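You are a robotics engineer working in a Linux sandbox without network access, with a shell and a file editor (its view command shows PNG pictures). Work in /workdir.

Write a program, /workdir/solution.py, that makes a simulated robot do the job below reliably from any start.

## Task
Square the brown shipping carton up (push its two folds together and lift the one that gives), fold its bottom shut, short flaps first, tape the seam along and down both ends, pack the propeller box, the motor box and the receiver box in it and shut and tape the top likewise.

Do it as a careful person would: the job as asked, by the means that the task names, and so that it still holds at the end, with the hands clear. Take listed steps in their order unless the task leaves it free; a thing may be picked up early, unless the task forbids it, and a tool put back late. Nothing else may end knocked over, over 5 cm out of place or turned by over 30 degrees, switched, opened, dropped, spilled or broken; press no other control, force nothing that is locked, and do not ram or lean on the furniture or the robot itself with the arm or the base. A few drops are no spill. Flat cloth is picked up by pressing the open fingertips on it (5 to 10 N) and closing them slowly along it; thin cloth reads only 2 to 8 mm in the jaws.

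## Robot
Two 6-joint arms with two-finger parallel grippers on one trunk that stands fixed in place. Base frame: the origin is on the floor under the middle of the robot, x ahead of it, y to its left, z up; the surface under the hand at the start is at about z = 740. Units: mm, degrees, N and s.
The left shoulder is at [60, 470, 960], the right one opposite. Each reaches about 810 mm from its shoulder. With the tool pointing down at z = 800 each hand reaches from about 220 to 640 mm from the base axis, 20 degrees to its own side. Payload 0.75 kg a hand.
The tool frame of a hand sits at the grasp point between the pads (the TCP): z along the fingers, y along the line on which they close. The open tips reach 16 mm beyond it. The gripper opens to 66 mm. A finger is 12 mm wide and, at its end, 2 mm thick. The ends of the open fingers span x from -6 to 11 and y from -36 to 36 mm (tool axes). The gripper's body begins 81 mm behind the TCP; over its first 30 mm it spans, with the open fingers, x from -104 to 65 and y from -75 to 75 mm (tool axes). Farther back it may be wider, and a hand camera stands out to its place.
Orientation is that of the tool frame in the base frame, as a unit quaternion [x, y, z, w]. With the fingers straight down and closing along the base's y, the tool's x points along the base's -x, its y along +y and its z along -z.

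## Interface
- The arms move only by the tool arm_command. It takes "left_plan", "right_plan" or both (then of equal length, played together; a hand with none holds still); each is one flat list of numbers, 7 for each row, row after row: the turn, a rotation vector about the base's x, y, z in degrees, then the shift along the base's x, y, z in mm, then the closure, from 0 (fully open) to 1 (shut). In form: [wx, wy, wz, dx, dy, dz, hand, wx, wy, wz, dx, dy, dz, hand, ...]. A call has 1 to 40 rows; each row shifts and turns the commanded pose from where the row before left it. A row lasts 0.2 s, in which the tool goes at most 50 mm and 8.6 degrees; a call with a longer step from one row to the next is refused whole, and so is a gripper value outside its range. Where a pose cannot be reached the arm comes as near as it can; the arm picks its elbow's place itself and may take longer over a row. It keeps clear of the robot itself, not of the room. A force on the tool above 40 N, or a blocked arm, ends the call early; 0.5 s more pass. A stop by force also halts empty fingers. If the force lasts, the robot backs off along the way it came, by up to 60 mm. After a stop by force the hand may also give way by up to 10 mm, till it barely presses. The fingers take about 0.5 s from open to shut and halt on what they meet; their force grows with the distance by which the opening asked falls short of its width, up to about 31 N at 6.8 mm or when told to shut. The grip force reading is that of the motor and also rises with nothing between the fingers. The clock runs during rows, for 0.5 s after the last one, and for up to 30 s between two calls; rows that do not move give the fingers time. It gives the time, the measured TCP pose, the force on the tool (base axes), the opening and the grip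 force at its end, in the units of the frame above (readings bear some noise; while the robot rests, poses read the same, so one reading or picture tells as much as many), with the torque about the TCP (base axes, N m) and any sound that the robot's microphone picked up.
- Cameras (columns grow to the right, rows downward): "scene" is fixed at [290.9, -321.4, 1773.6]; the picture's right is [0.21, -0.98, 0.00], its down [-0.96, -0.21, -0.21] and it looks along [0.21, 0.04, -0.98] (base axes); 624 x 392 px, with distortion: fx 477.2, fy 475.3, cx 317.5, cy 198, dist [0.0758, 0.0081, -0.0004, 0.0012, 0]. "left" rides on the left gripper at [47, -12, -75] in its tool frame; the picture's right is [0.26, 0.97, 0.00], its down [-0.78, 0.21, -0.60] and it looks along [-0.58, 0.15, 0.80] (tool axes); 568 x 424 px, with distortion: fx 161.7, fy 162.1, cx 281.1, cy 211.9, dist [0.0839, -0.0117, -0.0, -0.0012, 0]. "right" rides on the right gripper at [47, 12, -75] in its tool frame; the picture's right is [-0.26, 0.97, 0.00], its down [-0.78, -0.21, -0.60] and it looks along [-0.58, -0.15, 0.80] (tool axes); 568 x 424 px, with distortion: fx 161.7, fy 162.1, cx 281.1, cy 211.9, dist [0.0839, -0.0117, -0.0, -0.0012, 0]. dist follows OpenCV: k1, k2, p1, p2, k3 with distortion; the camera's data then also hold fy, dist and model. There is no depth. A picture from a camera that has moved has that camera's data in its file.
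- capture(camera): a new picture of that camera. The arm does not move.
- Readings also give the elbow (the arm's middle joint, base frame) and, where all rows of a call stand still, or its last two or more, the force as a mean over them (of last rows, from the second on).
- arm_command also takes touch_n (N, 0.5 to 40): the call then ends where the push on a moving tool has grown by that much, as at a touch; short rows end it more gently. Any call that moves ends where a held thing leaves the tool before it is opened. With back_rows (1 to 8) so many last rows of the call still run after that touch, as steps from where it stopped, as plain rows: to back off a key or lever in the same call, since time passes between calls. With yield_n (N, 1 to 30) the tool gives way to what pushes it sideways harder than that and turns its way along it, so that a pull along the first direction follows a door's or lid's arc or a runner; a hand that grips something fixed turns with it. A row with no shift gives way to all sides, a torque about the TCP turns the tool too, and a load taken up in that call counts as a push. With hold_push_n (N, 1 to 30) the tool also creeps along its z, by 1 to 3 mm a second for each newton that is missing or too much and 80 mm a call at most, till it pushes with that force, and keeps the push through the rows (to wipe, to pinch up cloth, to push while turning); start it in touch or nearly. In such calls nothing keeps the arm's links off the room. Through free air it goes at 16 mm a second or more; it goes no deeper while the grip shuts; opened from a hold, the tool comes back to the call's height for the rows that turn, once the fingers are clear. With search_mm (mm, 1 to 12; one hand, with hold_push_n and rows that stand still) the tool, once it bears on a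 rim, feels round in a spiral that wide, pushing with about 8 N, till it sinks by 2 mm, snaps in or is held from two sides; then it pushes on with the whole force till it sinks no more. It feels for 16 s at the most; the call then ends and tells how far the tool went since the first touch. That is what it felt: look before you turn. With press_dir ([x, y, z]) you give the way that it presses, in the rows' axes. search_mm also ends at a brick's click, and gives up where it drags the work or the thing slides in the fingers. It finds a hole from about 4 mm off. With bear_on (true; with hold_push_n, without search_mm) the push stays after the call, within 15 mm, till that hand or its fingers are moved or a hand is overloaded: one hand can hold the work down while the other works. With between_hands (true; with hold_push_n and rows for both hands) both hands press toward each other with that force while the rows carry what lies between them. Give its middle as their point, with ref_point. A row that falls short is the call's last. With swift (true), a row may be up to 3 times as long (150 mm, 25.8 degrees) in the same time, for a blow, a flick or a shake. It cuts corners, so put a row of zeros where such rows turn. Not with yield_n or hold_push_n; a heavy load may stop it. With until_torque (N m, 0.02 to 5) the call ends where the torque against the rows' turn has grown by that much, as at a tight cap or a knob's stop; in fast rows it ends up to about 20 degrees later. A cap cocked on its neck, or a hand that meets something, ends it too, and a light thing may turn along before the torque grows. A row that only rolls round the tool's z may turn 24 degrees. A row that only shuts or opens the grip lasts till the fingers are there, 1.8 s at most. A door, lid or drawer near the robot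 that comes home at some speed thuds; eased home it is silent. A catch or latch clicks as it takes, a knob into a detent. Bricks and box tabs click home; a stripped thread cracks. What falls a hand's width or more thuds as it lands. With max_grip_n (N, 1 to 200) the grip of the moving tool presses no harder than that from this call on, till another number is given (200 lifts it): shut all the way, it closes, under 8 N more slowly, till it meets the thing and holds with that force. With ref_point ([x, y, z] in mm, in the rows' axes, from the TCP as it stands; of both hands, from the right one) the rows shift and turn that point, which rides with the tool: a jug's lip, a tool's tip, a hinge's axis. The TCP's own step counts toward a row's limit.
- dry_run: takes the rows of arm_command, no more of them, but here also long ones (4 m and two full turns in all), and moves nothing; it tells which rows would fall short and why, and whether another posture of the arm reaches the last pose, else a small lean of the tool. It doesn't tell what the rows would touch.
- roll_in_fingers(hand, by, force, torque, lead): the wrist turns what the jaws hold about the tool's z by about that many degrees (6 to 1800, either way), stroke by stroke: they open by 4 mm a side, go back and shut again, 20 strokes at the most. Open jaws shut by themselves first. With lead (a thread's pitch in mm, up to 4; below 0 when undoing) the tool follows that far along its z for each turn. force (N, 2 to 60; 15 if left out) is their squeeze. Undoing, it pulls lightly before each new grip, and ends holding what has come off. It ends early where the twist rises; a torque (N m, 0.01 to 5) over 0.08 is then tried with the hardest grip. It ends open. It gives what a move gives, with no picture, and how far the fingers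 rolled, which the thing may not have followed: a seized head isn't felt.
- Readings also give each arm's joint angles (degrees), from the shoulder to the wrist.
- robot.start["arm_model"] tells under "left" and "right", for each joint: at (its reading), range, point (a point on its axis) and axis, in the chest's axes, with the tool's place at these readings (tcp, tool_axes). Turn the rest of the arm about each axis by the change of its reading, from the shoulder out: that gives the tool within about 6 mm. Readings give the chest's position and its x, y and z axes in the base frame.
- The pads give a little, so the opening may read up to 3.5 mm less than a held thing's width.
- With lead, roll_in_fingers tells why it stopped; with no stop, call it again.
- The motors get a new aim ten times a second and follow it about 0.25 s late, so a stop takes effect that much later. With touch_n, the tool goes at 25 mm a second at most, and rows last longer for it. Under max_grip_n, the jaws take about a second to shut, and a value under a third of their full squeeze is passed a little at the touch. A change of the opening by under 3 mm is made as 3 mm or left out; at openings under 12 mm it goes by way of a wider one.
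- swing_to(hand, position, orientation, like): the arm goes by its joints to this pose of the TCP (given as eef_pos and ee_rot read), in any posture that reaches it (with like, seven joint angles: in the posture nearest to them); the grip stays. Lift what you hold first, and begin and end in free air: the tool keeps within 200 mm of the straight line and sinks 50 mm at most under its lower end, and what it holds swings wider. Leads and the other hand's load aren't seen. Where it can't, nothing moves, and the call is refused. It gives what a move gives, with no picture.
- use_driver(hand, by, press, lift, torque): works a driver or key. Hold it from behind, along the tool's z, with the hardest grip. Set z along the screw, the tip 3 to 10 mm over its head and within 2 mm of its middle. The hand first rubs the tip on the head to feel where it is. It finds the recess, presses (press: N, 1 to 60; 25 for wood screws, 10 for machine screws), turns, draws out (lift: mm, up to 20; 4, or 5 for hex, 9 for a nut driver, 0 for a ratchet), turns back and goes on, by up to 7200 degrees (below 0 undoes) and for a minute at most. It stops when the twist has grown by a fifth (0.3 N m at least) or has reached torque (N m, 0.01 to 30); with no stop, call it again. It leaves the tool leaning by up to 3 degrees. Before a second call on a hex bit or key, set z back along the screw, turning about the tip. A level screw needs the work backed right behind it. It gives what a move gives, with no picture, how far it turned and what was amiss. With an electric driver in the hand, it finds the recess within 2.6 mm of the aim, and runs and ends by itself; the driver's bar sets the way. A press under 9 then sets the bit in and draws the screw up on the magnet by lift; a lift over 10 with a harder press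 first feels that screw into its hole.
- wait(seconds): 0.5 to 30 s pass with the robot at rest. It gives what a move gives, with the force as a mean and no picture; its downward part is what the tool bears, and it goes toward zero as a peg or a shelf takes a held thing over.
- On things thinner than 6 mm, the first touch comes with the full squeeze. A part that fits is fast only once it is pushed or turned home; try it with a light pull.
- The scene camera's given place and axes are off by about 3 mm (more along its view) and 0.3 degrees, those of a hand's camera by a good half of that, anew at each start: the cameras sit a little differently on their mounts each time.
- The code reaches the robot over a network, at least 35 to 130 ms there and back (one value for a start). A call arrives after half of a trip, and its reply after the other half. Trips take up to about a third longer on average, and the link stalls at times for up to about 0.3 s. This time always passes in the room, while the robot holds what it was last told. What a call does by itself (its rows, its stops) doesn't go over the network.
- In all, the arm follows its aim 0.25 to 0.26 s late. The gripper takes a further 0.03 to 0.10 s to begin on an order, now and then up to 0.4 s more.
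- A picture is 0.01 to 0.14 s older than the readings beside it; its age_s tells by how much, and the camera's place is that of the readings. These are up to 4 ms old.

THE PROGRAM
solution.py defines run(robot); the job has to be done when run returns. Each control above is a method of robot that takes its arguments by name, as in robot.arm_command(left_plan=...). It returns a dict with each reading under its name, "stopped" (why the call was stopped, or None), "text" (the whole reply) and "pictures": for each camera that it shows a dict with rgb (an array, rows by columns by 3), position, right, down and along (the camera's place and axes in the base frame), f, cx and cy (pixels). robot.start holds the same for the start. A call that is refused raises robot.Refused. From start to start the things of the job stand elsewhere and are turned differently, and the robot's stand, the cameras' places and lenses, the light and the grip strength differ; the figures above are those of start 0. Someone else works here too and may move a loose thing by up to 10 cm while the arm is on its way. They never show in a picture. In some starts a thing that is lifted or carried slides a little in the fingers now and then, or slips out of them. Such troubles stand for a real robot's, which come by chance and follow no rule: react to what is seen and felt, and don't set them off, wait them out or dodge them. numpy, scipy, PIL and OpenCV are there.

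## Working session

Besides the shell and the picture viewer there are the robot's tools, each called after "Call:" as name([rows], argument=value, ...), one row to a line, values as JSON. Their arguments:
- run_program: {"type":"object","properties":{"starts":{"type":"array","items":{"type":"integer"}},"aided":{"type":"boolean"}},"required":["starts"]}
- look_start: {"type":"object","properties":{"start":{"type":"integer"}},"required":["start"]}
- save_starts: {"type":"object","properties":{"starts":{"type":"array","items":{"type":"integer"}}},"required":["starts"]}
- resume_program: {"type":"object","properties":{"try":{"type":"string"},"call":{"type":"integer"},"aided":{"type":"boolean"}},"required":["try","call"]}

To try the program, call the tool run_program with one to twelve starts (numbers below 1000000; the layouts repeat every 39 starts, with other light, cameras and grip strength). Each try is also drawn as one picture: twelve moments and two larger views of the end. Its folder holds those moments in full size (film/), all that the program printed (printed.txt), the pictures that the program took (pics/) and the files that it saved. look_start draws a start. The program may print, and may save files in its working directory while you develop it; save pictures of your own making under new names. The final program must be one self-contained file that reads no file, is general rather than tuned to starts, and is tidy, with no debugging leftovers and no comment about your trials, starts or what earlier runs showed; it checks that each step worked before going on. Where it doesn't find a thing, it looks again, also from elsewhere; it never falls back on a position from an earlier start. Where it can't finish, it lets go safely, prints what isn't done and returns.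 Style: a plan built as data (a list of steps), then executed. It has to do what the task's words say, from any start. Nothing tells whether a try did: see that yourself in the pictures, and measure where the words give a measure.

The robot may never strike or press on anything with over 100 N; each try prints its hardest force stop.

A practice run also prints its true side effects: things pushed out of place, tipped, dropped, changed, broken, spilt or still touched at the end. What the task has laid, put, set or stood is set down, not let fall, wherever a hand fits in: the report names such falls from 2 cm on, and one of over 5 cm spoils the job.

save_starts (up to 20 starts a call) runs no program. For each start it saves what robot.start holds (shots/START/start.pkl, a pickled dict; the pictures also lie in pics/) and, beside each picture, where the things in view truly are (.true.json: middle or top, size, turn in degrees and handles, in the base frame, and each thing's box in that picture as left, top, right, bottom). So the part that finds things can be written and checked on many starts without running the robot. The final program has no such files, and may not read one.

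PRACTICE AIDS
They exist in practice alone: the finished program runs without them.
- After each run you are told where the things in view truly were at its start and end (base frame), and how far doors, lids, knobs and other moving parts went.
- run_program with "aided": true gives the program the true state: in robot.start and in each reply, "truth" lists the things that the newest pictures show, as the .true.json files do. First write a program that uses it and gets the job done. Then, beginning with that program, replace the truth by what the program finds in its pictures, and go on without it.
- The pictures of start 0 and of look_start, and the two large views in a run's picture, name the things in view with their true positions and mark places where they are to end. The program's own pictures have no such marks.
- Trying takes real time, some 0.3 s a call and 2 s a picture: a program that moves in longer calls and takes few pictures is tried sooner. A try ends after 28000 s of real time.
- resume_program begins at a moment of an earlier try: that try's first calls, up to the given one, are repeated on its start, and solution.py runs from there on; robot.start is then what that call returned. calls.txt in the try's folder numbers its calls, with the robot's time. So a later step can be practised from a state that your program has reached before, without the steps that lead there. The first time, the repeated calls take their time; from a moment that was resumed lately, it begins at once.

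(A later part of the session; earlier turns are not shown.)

```bash
cd /workdir; sed -n 1,680p dev/job.py
```

```text
from eye import *  #D
# ---------------------------------------------------------------- poses and ways

SIDE = {"left": 1, "right": -1}
AWAY = {hand: (A([240, 440 * SIDE[hand], 1050.0]), leaning(X, 10, Y)) for hand in HANDS}
BOX_LOOKOUTS = [(290, 190), (400, 220), (270, 90), (300, 330)]
GUN_LOOKOUTS = [(290, -570), (330, -400), (330, -700)]
CARTON_LOOKOUTS = [(270, -230), (380, -330)]
INSIDE_LOOKOUTS = [(340, 40), (300, 25)]


def lookout(x, y):
    """A pose from which a hand's camera looks down on the table."""
    return A([x, y, 1000.0]), leaning(X, -20, Y), 0


def survey_poses(hand, middle, gaze, count=5):
    """Poses on the hand's own side that show it the flat carton, with the wrist set as differently as may be."""
    rng, options = np.random.default_rng(0), []
    while len(options) < 40:
        p = rng.uniform([250, 140, 900], [390, 240, 990]) * [1, SIDE[hand], 1] + max(middle[1], -230) * Y
        toward = turn(Z * rng.uniform(-60, 60)) @ level(middle - SHOULDER[hand])
        R = leaning(toward, rng.uniform(0, 55), turn(Z * rng.uniform(-100, 100)) @ np.cross(Z, toward))
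        if R @ gaze @ unit(middle - p) > 0.87 and ease(hand, p, R) > 12:
            options.append((inverse(hand, p, R), p, R))
    chosen = options[:1]
    while len(chosen) < count:
        chosen.append(max(options, key=lambda o: min(norm((o[0] - c[0]) * [2, 2, 2, 1, 2, 0.7]) for c in chosen)))
    return [pose[1:] for pose in sorted(chosen, key=lambda c: c[0][5])]


def pressing(spot, yaw, lean, width=SPAN):
    """Pose in which both fingertips stand on a spot, leaning toward a bearing."""
    R = leaning(heading(yaw), lean, heading(yaw + 90))
    return at(spot - TIP * R[:, 2], spot[2] + lowest(R, width)), R, 1 - width / SPAN


def reaching(hand, spot, width=SPAN, yaw=None):
    """The pose for pressing on a spot that leans away from the shoulder no more than the reach asks."""
    yaw = bearing(spot - SHOULDER[hand]) if yaw is None else yaw
    return max((pressing(spot, yaw, lean, width) for lean in range(0, 65, 5)), key=lambda pose: min(ease(hand, *pose[:2]), 12))


# Where along the carton the hands pinch its long bottom flaps, how far from the crease, and how they are fanned there.
BACK_AT, FRONT_AT, PINCH, BACK_FAN, FRONT_FAN = 175, 88, 78, 4, 28


def flap_grip(hinge, axes, outward, bend, fan, reach):
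    """Pose for pinching a long bottom flap; outward is +1 for the back one and -1 for the front one."""
    u, n, h = axes.T
    k, s = cs(bend)
    along, normal = -k * n + outward * s * h, s * n + outward * k * h
    k, s = cs(fan)
    return hinge + reach * along, tool(-k * along - outward * s * u, -normal)


HAND_BODY = A([block((-28, 28), (-69, 69), (-81, -60)), block((-35, 35), (-78, 78), (-105, -81)),
               block((-104, -30), (-22, 22), (-145, -100)), block((35, 65), (-27, 27), (-100, -65)),
               block((-32, 32), (-35, 35), (-215, -105))])
FINGERS = A([block((-8, 12), (-42, 42), (-20, 16)), block((-22, 22), (-60, 60), (-60, -20))])
HAND_SKIN = skin(HAND_BODY)


def room(hand, p, R, solids):
    """How well a pose keeps clear of the arm's limits and the hand's body of the solids; below 0 it won't do."""
    worth = ease(hand, p, R)
    if worth < 0:
        return worth
    return min(worth, distance(p + HAND_SKIN @ R.T, np.concatenate([solids, FURNITURE])) - 6)


def roomiest(ways, solids):
    """Of these ways for the right hand, the first that has ample room, or else the one with the most; and its room."""
    rooms = [min(20, *(room("right", p, R, solids) for p, R, *_ in way)) for way in ways]
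    return ways[np.argmax(rooms)], max(rooms)


def limb(hand, q, load):
    """The solids of a forearm and its hand with what it holds."""
    p, R = forward(hand, q)
    forearm = A([block((-30, 30), (-30, 30), (-FOREARM, 0))])
    return np.concatenate([placed(np.concatenate([HAND_BODY, FINGERS, *load]), p, R),
                           placed(forearm, p - HAND * R[:, 2], turn(Z * q[0]) @ turn(Y * (q[1] + q[2])))])


def whole_arm(hand, q, load):
    upper_arm = A([block((-30, 90), (-55, 55), (0, 340))])
    return np.concatenate([limb(hand, q, load), placed(upper_arm, SHOULDER[hand], turn(Z * q[0]) @ turn(Y * q[1]))])


def resting_pose(hand, eye):
    """A pose out of the way, swung outward as far as it takes for the arm not to hide the work from a camera at eye."""
    sights = A(list(product(range(220, 621, 40), range(-300, 301, 40), (TABLE, TABLE + 130, TABLE + 260)))) - eye
    options = []
    for swing, stretch in product((0, 40, 70, 100, 130), (0, 130)):
        (p, R), about = AWAY[hand], turn(SIDE[hand] * swing * Z)
        pose = SHOULDER[hand] + about @ (p + stretch * X - SHOULDER[hand]), about @ R
        hidden = (entry(whole_arm(hand, inverse(hand, *pose), []), eye, sights) < 1).mean()
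        options.append((hidden + (swing + stretch) / 5000, pose))
    return min(options, key=lambda option: option[0])[1]


def route(hand, start, end, load, solids):
    """Joint angles to pass through so that the arm gets from start to end clear of the solids."""
    index, weights, _ = rim(limb(hand, start, load), 30)

    def gap(q):
        return distance(np.einsum("ni,nij->nj", weights, limb(hand, q, load)[index]), solids)

    def clear(a, b, need=30):
        count = int(abs((b - a) * [1, 1, 1, 0.6, 0.6, 0.3]).max() / 2.5) + 2
        for q in rng.permutation(np.linspace(a, b, count)):
            if gap(q) < min(need, *(0.8 * g + norm((q - e)[:5]) / 3 for e, g in ends)):
                return False
        return True

    rng, ends = np.random.default_rng(0), [(q, gap(q)) for q in (start, end)]
    if clear(start, end):
        return [end]
    for need, spread in product((30, 12), np.linspace(0.3, 2.5, 300)):
        vias = np.linspace(start, end, 4)[1:3] + spread * (rng.normal(size=(2, 6)) * 7 + rng.normal(size=6) * 10 - [0, 12, 0, 0, 0, 0])
        way = [start, *vias, end]
        if all(q[4] > 15 and ease(hand, *forward(hand, q)) > 0 for q in vias) and all(clear(a, b, need) for a, b in zip(way, way[1:])):
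            return way[1:]
    raise Trouble(f"the {hand} hand finds no free way")


def wall_lookouts(hand, mount, spot, outward, solids):
    """Poses, the best first, in which a hand's camera sees a spot on a wall above its fingers."""
    place, axes = mount
    options = []
    for swing, rise, reach, roll in product((0, -25, 25, -50, 50), (20, 35, 50), (140, 190), range(0, 360, 30)):
        back = -slant(bearing(-outward) + swing, 90 - rise)
        R = turn(roll * back) @ tool(-back, Z) @ tool(axes @ [0, -0.5, 1], Y).T
        eye = spot + reach * back
        p = eye - R @ place
        if ease(hand, p, R) > 10 and entry(solids, eye, A([spot + 4 * outward - 20 * Z - eye]))[0] > 1:
            free = distance(skin(limb(hand, inverse(hand, p, R), []), 30), solids)
            if free > 15:
                options.append((min(free, 30) + 15 * back @ outward, p, R))
    return [option[1:] for option in sorted(options, key=lambda option: -option[0])]


def slant(yaw, lean):
    k, s = cs(lean)
    return s * heading(yaw) - k * Z


GUN_GRIP = A([-53, -18, -6.0])
GUN_TOOL = tool(slant(0, 50), -Y)
GUN = A([block((-154, -24), (-29, -5), (-18, 18)), block((-18, 93), (-48, 63), (-29, 25)), block((93, 154), (-63, -15), (-29, 25))])


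def gun_way(place, spin):
    """Over the gun, at its handle, and up with it; the hand is turned by spin about the handle."""
    p, axes = at(place, GUN_HEIGHT - 7) + turn(Z * place[2]) @ [GUN_GRIP[0] + 1, -17, 0], turn(Z * (place[2] + spin))
    return [(p + axes @ [ahead, 0, up], axes @ tool(slant(0, lean), -Y)) for ahead, up, lean in (
        (-20, 90, 35), (0, 0, 35), (5, 50, 35), (20, 100, 42), (60, 200, 54))]


def easy_gun_way(place):
    """The way to the gun with the least spin that keeps the forearm's roll within its range, or None."""
    for spin in range(0, 27, 3):
        way = gun_way(place, spin)
        if all(ease("right", *pose) > 5 and inverse("right", *pose)[3] > 0 for pose in way):
            return way
    return None


def handy_gun_place(place):
    """The nearest place at which the gun can be taken up with ease."""
    steps = sorted(A(list(product(range(-160, 161, 20), range(-160, 161, 20), range(-90, 91, 6)))), key=lambda step: apart(step, 0 * step))
    doubts = (10, 10, -6), (10, -10, 6)
    return next((goal for goal in place + steps if goal[0] > 380 and all(easy_gun_way(goal + doubt) for doubt in doubts)), place)


def handle_grip(place, face, along, ahead, up, lean, jaws=1):
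    """Pose for holding the gun's handle from above, moved ahead and up from there; face is -1 if the gun is overturned."""
    axes = turn(Z * place[2])
    return at(place, GUN_HEIGHT - 5) + axes @ [along + ahead, -17 * face, up], axes @ tool(slant(0, lean), jaws * face * Y)


# An overturned gun is hoisted by its tail till it hangs; then it is swung ahead, its head set on the table, and its tail
# drawn back and down. Each step tells how far ahead the hand is, how far up, and its lean.
TAIL, HOIST_AT, LAY_AT = -130, A([480, -560, 90.0]), A([490, -560, 10.0])
HOIST = [(0, 0, 0), (20, 160, 0), (100, 325, 0)]
LAY_DOWN = [(110, 325, 0), (190, 300, 50), (185, 275, 50), (120, 246, 48), (72, 205, 42), (32, 150, 35), (6, 84, 28),
            (0, 14, 20), (-20, 90, 20)]
HANGING = A([block((-130, 130), (-85, 85), (20, 300))])


def gun_pose(roller, travel, pitch, grip=GUN_GRIP, hand=GUN_TOOL):
    k, s = cs(pitch)
    axes = np.column_stack([-k * travel - s * Z, k * Z - s * travel, np.cross(Z, travel)])
    return roller + axes @ (grip - ROLLER), axes @ hand


# The roller's way over the carton: along the seam, above the top, the gun's pitch, the push along and the push up.
START_WALL = [(-135, -43, 88, 6, 0), (-135, -26, 84, 6, 0), (-135, -8, 76, 5, 0), (-133, 6, 68, 2.5, 0),
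              (-116, 14, 61, 1.5, 0), (-106, 9, 60, 2, -5), (-94, 9, 60, 3, -8.5), (-90, 9, 60, 0, -3)]
SEAM = [(-80, 9, 52, 3, -8), (-50, 9, 42, 3, -7.5), (-15, 9, 38, 3, -7.5), (20, 9, 36, 3, -7.5), (52, 9, 34, 3, -7.5),
        (80, 9, 31, 3, -6.5), (95, 10, 29, 2.5, -5), (106, 11, 27, 2, -2)]
CORNER = [(124, 9, 25, 0, -2), (137, 0, 23, -1, -1), (130, -10, 22, -5.5, -1)]
WIDE_CORNER = [(150, -2, 23, 0, 0), (147, -14, 22, 0, -1), (130, -14, 22, -5.5, -1)]
END_WALL = [(127, -24, 22, -7, -1), (127, -38, 22, -7, -1)]
CUT = [(129, -37, 34, -7, 0), (134, -37, 45, -7, 0), (138, -37, 56, -7, 0), (143, -37, 68, -6, 0)]


def wall_grips(place, height, roll, push=0, gap=0):
    """Both hands' open fingertips on the long walls, rolled about the line between them."""
    across, grips = heading(place[2] + 90), {}
    for hand, side in SIDE.items():
        inward = side * across
        R = turn(roll * across) @ tool(inward, np.cross(inward, Z)) @ turn(-9 * cs(roll)[0] * Y)
        grips[hand] = at(place, height) - (SHORT / 2 + BOARD + gap) * inward - R @ [3.5, 0, TIP], R, 0, push * inward
    return grips


def box_grip(foot, yaw, size, lean, along):
    """Pose for holding a box whose underside's middle is at foot; the camera is on the side away from yaw."""
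    axes = turn(Z * yaw)
    return foot + axes @ [along, 0, size[2] - 8], axes @ tool(slant(0, lean), Y)


def drags(hand, size, place):
    """Ways to draw a box toward the left shoulder, by its end or from behind: first and last pose, closure, pull, merit."""
    foot = at(place, TABLE)
    home, out = bearing(SHOULDER["left"] - foot), level(foot - SHOULDER[hand])
    for yaw, lean in product((place[2], place[2] + 180), (20, 30, 40, 45, 50)):
        p, R = box_grip(foot, yaw, size, lean, 22 - size[0] / 2)
        for swing, length in product((0, 25, 50), (60, 110)):
            pull = length * heading(home + swing)
            yield (p, R), (p + pull, R), 0, pull, 3
        R, end = (leaning(out, angle, np.cross(Z, out)) for angle in (lean, lean - 18))
        normal = heading(yaw + 90)
        beyond, pull = size[1] / 2 + 15 + 8 * (R[:, 2] @ normal) / -R[2, 2], -85 * normal
        for along in (-34, -17, 0, 17, 34):
            tips = foot + along * heading(yaw) + beyond * normal + (size[2] - 8) * Z
            yield (tips - R @ [3.5, 0, TIP], R), (tips + pull - 6 * Z - end @ [3.5, 0, TIP], end), 0.9, pull, -abs(along) / 10


# The boxes go across the middle of the carton, two below and one on top, so that the short flaps can swing past them.
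# For each: the hand's lean and how far from the box's middle it holds, then the box's way (along, across, up).
PACKING = {"propeller box": ((25, 46), [(12, 0, 205), (23, 3, 60), (23, 3, 7)]),
           "motor box": ((15, 20), [(8, -10, 205), (-38, -10, 65), (-38, -10, 7)]),
           "receiver box": ((14, 31), [(10, -20, 205), (-3, -20, 72), (-3, -20, 45)])}
CLOSE_UP = [(-30, 0, 210), (-74, 0, 75), (-74, 0, 46), (-48, 0, 46), (-58, 0, 52), (-30, 0, 210)]  # the way of the fingers' sides
PLAIN_GRIPS = [(10, 0), (0, 0), (20, 0), (30, 0), (30, -20), (40, -24)]


def apart(a, b, period=360):
    """How far two places differ, a degree counting as 2 mm."""
    return math.hypot(*(a[:2] - b[:2]), 2 * wrap(a[2] - b[2], period))


def together(stages):
    return {hand: [stage[hand] for stage in stages] for hand in HANDS}


# Where both hands reach the carton for each kind of work, and how that place moves with each mm the table stands farther off.
STATIONS = {"flat": ((431, 35, -88), (1, 0)), "short flaps": ((352, 30, -131), (0.5, 0.6)), "seam": ((370, -100, 160), (0.8, 0)),
            "turning": ((400, -30, 180), (0.3, 0)), "packing": ((380, 0, 180), (0.6, 0))}
NUDGE = 42
CARTON_DOUBT = (20, 20, 8, 10, 8, 8, 8, 8)


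# ---------------------------------------------------------------- the job

class Job:
    """What is known of the scene, the steps of the work and their checks."""

    def __init__(self, robot):
        self.robot, self.body = robot, Body(robot)
        self.eyes = Eyes(robot, self.body)
        self.rest = {hand: resting_pose(hand, A(robot.start["pictures"]["scene"]["position"])) for hand in HANDS}
        self.flat = self.carton = self.gun = self.leaflet = None  # where the things were last seen
        self.boxes, self.parked = {}, set()
        self.loads = {hand: [] for hand in HANDS}  # the solids that each hand carries, in its axes
        self.held = self.put = self.gun_home = self.way_back = self.edges = self.top = None
        self.upright = self.stroked = self.handled = False
        self.tilt = 0  # of the gun about its length: 90 or -90 while it stands on edge, 180 while it lies overturned
        self.ahead, self.nudged, self.drift, self.slip = 0, 0, 0, np.zeros(6)

    def station(self, name):
        place, drift = STATIONS[name]
        place = place + self.ahead * A([*drift, 0])
        if self.carton is not None:
            place[2] = self.carton[2] + wrap(place[2] - self.carton[2])
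        return place

    def rim_middle(self):
        return at(self.carton, TABLE + 2 * HINGE_LONG + (0 if self.upright else FLAP))

    def fixtures(self):
        return FURNITURE if self.leaflet is None else np.concatenate([FURNITURE, leaflet(self.leaflet)])
< truncated lines 296-389 >
...ok(hand)

    def see_blank(self):
        for view in self.views(None, "right", CARTON_LOOKOUTS):
            place = find_blank(view)
            print('   blank', place, self.robot.truth.get('c', {}).get('centre'), self.robot.truth.get('c', {}).get('yaw'))  #D
            if place is not None:
                self.flat = place
                return place
        raise Trouble("the flat carton is not in sight")

    def see_carton(self, spread=CARTON_DOUBT):
        for view in self.views(None, "right", CARTON_LOOKOUTS):
            fit = find_carton(view, self.carton, spread, self.upright, self.arms(view))
            print('   carton', fit.values, round(fit.share, 2))  #D
            if fit.share > 0.5:
                self.carton = fit.values
                return fit.values
        raise Trouble("the carton does not stand as it should")

    def see_box(self, name, hand, *first):
        for view in chain(first, self.views(hand, "left", BOX_LOOKOUTS)):
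            place = find_box(BOXES[name], view, self.boxes.get(name), self.fixtures())
            print('   box', name, place, [self.robot.truth.get(name, {}).get(k) for k in ('centre', 'yaw')])  #D
            if place is not None:
                self.boxes[name] = place
                return place
        raise Trouble(f"the {name} is not in sight")

    def sight_gun(self, views):
        """The gun's place and tilt."""
        searched = []
        for view in views:
            searched.append(view)
            for tilt, find, least in ((0, find_gun, 0.5), (180, find_overturned_gun, 0.4)):
                place, share = find(view)
                print('   gun', tilt, place, round(share, 2), [self.robot.truth.get('red tape gun', {}).get(k) for k in ('centre', 'yaw', 'tilt')])  #D
                if share > least:
                    return place, tilt
        print('   gun 90', [find_gun_on_edge(view) for view in searched if not self.robot.fake])  #D
        place, share = max(map(find_gun_on_edge, searched), key=lambda fit: fit[1])
        if share < 0.4:
            raise Trouble("the tape gun is not in sight")
        return place, 90 * plate_side(searched, place)

    def see_gun(self, hand, *first):
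        place, self.tilt = self.sight_gun(chain(first, self.views(hand, "right", GUN_LOOKOUTS)))
        if self.gun is None or not (self.tilt or self.handled or apart(place, self.gun) < 40):
            self.gun_home = place  # someone else has put it there
        self.gun, self.handled = place, False
        return place

    def calibrate(self):
        """Show the flat carton to all cameras, to learn how far the readings of the joints are off."""
        body, eyes = self.body, self.eyes
        body.go(**self.rest, by_joints=True, within=99)
        flat, scene = self.see_blank(), eyes.look()
        middle = at(flat, TABLE) + SHORT / 2 * heading(flat[2])
        shots = {hand: [] for hand in HANDS}
        for left, right in zip(*(survey_poses(hand, middle, eyes.mounts[hand][1][:, 2]) for hand in HANDS)):
            body.go(left=left, right=right, by_joints=True, within=99)
            for hand in HANDS:
                shots[hand].append((eyes.look(hand), body[hand].q))
        eyes.calibrate(scene, shots, flat)

    def survey(self):
        body, eyes = self.body, self.eyes
        body.go(left=lookout(*BOX_LOOKOUTS[0]), right=lookout(*GUN_LOOKOUTS[0]), by_joints=True, within=99)
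        left, right = eyes.look("left"), eyes.look("right")
        body.go(**self.rest, by_joints=True, within=99)
        scene = eyes.look()
        near, side = np.transpose([table_edges(view) for view in (scene, left, right)])
        self.edges, self.leaflet = (np.median(near), min(side[:2])), find_leaflet(scene)
        self.ahead = np.clip(self.edges[0] - 260, 0, 40)
        print('   edges', near, side, 'leaflet', self.leaflet)  #D
        self.see_blank()
        self.see_gun(None, right, scene)
        for name in BOXES:
            self.see_box(name, None, scene, left)

    def cramped(self):
        """By how much the leaflet's foot stands nearer than the flat carton's far edge will lie."""
        if self.leaflet is None:
            return 0
        foot = at(self.leaflet, 0) + np.outer(np.linspace(-215, 215, 44), heading(self.leaflet[2]))
        return max(0, STATIONS["flat"][0][0] + self.ahead + 144 - foot[foot[:, 1] > -260, 0].min(initial=999))

    def make_room(self):
        """Ease the leaflet back, by well under 5 cm and only once, where it leaves too little room."""
        body, way = self.body, min(self.cramped() - 8, NUDGE - self.nudged)
        if way > 6:
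            back = heading(self.leaflet[2] + 90)
            p, R, grip = pressing(at(self.leaflet, TABLE + 22) + 12 * back, self.leaflet[2] + 90, 20)
            self.travel(right=(p - 20 * back + 40 * Z, R, grip), within=5)
            body.go(right=(p - 12 * back,), speed=12)
            self.nudged, self.leaflet = self.nudged + way, self.leaflet + way * back
            body.move(right=(p + way * back,), speed=5)
            body.move(right=body.shift("right", 40 * Z - 20 * back), speed=15)
            self.withdraw("right")
            seen = find_leaflet(self.eyes.look())
            print('   leaflet', self.leaflet, seen, self.robot.truth.get('leaflet'))  #D
            if seen is not None:
                self.leaflet = seen

    def roomy(self):
        return self.cramped() < 55

    # ------------------------------------------------------------ boxes

    def draw_near(self, name):
        """Drag a box that lies too far off to be lifted."""
        body, size, place = self.body, BOXES[name].size, self.boxes[name]
        solids, away = self.obstacles(name), at(place, 960) - SHOULDER["left"]
        others, options = skin(solids[2:]), []
        for hand in HANDS:
            for first, last, grip, pull, merit in drags(hand, size, place):
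                gain, free = norm(away) - norm(away + pull), min(room(hand, *first, solids), room(hand, *last, solids), 10)
                if gain > 30 and free > 1:
                    crowded = max(0, 15 - distance(others, lying(size, place + pull)))
                    options.append((free + merit + gain / 15 - crowded, hand, first, last, grip, pull))
        if not options:
            raise Trouble(f"the {name} is out of reach")
        _, hand, (p, R), (end, end_axes), grip, pull = max(options, key=lambda option: option[0])
        print('   drag', hand, _, grip, pull)  #D
        self.travel(**{hand: (p + 60 * Z, R, 0)}, within=5)
        seen = self.see_box(name, hand)
        if apart(place, seen, 180) < 20 and norm(body[hand].p - p) < 80:
            off = at(seen - place, 0)
            body.go(**{hand: (p + off + 28 * Z, R, grip)}, speed=15, within=2)
            body.go(**{hand: (p + off,)}, speed=8, within=4)
            body.move(**{hand: (None, None, grip or 1)}, hold=2)
            body.move(**{hand: (end + off, end_axes)}, speed=12)
            body.move(**{hand: body.shift(hand, -0.1 * pull if grip else 0, grip)}, hold=2)
            body.move(**{hand: body.shift(hand, 60 * Z)}, speed=15)
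            self.boxes[name] = seen + pull
            self.withdraw(hand)
            self.see_box(name, None)

    def grip_for(self, name, grips):
        """The best of these grips that the left hand can get on a box as it lies: yaw, lean and where along it. Or None."""
        place, size, solids = self.boxes[name], BOXES[name].size, self.obstacles(name)
        worth, *grip = max((min(room("left", *box_grip(at(place, TABLE), yaw, size, *grip), solids), 14) - rank, yaw, *grip)
                           for yaw in (place[2], place[2] + 180) for rank, grip in enumerate(grips))
        return grip if worth > 3 else None

    def pick(self, name, grips):
        """Take a box up with the left hand."""
        body, size = self.body, BOXES[name].size
        if name not in self.boxes:
            self.see_box(name, None)
        for attempt in range(8):
            place, choice = self.boxes[name], self.grip_for(name, grips)
            if choice is None:
                (self.park if self.grip_for(name, PLAIN_GRIPS) else self.draw_near)(name)
                continue
            yaw, *grip = choice
            p, R = box_grip(at(place, TABLE), yaw, size, *grip)
            self.travel(left=(p + 70 * Z, R, 0), within=5)
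            seen = self.see_box(name, "left")
            if apart(place, seen, 180) < 20 and (norm(body["left"].p - p) < 90 or attempt > 3):
                break
        else:
            raise Trouble(f"the left hand finds no grip on the {name}")
        foot, yaw = at(seen, TABLE), yaw + wrap(seen[2] - place[2], 180)
        p, R = box_grip(foot, yaw, size, *grip)
        if norm(body["left"].p - p) > 110:
            self.travel(left=(p + 70 * Z, R, 0))
        body.go(left=(p + 30 * Z, R), speed=18, within=2)
        body.go(left=(p,), speed=10, within=99)
        if body["left"].p[2] > p[2] + 9:
            raise Trouble(f"the fingers came down on the {name}")
        body.move(left=(None, None, 1), hold=2)
        if abs(body["left"].width - size[1]) > 6:
            raise Trouble(f"the fingers missed the {name}")
        self.loads["left"] = [placed(parcel(size), R.T @ (foot - p), R.T @ turn(Z * yaw))]
        self.held = name, grip, A([*seen[:2], yaw])
        del self.boxes[name]
        body.move(left=(p + 70 * Z,), speed=18)

    def release(self, spare=SPAN):
        """Let go of a box that has been set down, opening by so much more than its width, and lift the hand off it."""
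        body, name, width = self.body, self.held[0], BOXES[self.held[0]].size[1]
        if body["left"].width < width - 6:
            raise Trouble(f"the {name} is no longer in the fingers")
        body.move(left=(None, None, max(0, 1 - (width + spare) / SPAN)), hold=2)
        self.unload("left")
        body.move(left=body.shift("left", 70 * Z), speed=18)

    def row(self):
        """The y from which on a box is clear of the work."""
        return min(self.edges[1] - 40, 290)

    def free_place(self, size, grips, row):
        """The nearest free place from a row on, toward the table's left end, at which a box can be held with these grips."""
        (near, side), solids = self.edges, self.obstacles()
        start, others = max(near - 10, 235), skin(solids[2:])
        places = [A([x, y, 0]) for x in np.arange(start + size[0] / 2, 680, 4) for y in np.arange(row, side - 29, 10)]
        for place in sorted(places, key=lambda place: place[0] + 4 * place[1]):
            if distance(others, lying(np.add(size, (22, 48, 0)), place)) > 2 and all(
                    room("left", *box_grip(at(place, TABLE), 0, size, *grip), solids) > 4 for grip in grips):
                return place
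        return None

    def set_down(self):
        """Park the box in the hand, ready for packing; failing that, lay it where it is easier to take, or where it was."""
        body, (name, grip, origin), size = self.body, self.held, BOXES[self.held[0]].size
        wishes = (PACKING[name][0], self.row()), (PLAIN_GRIPS[0], 140)
        places = (self.free_place(size, (grip, next_grip), row) for next_grip, row in wishes)
        place = next((place for place in places if place is not None), origin)
        p, R = box_grip(at(place, TABLE), place[2], size, *grip)
        self.travel(left=(p + 65 * Z, R), within=5)
        body.go(left=(p + 14 * Z,), speed=16, within=4)
        body.move(left=(p,), speed=5)
        self.release()
        self.boxes[name] = place
        if place is not origin and place[1] >= self.row():
            self.parked.add(name)

    def park(self, name):
        for _ in range(2):
            self.parked.discard(name)
            self.pick(name, PLAIN_GRIPS)
            self.set_down()
            if name in self.parked:
                break

    def clear_table(self):
        for name in BOXES.keys() - self.boxes.keys():
            self.see_box(name, None)
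        for name in sorted(BOXES.keys() - self.parked, key=lambda name: norm(at(self.boxes[name], 960) - SHOULDER["left"])):
            self.park(name)

    def table_clear(self):
        self.withdraw("left")
        for name in BOXES:
            if self.see_box(name, None)[1] < self.row() - 25:
                self.parked.discard(name)
        return len(self.parked) == len(BOXES)

    def inside(self, step):
        """The point so far along the carton, across it and above the table, and the bearing of the carton's short walls."""
        yaw = self.carton[2] + self.carton[3]
        return at(self.carton, TABLE) + turn(Z * (yaw - 90)) @ step, yaw

    def pack(self, name):
        body, (grip, way) = self.body, PACKING[name]
        self.pick(name, [grip])
        way = [box_grip(*self.inside(step), BOXES[name].size, *grip) for step in way]
        self.approach(left=way[0], within=4)
        body.go(left=way[1], speed=16, within=2)
        body.move(left=way[2:], speed=5)
        if norm(body["left"].p - way[-1][0]) > 10:
            raise Trouble(f"the {name} does not go down into the carton")
        self.release(10)
        self.put = name
        body.move(left=way[0], speed=20)
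        self.robot.tr()  #D

    def close_up(self):
        """Draw the motor box up to the propeller box, across the gap that was left for a finger."""
        body, way = self.body, []
        for spot, yaw in map(self.inside, CLOSE_UP):
            R = leaning(heading(yaw + 90), 30, -heading(yaw))
            way.append((spot - R @ [10, 0, 4], R, 1 / 3))
        self.approach(left=way[0], within=4)
        body.go(left=way[1], speed=16, within=2)
        body.move(left=way[2:4], speed=4)
        along = heading(yaw - 90)
        for _ in range(6):
            short = (way[3][0] - body["left"].p) @ R[:, 0] / (along @ R[:, 0])
            print('    short', round(short, 1))  #D
            if short < 1.5:
                break
            body.move(left=body.shift("left", min(short, 3) * along), speed=2)
        else:
            raise Trouble("the motor box does not follow the fingers")
        body.move(left=way[4:], speed=16)
        self.robot.tr()  #D

    def packed(self, name):
        """Whether the box shows in the carton: by its colour or, under glare, as a patch where it was let go."""
        self.withdraw("left")
        place = self.see_carton()
        shares = (inside_shares(view, BOXES[name], place, PACKING[name][1][-1]) for view in self.views(None, "left", INSIDE_LOOKOUTS))
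        return any(coloured > 0.15 or (name == self.put and covered > 0.8) for coloured, covered in shares)

    # ------------------------------------------------------------ squaring up

    def drag(self, ways, solids):
        """Press the right hand's fingertips on a thing, and lead it along the roomiest of these ways."""
        body, (way, _) = self.body, roomiest(ways, solids)
        p, R, grip = way[0]
```

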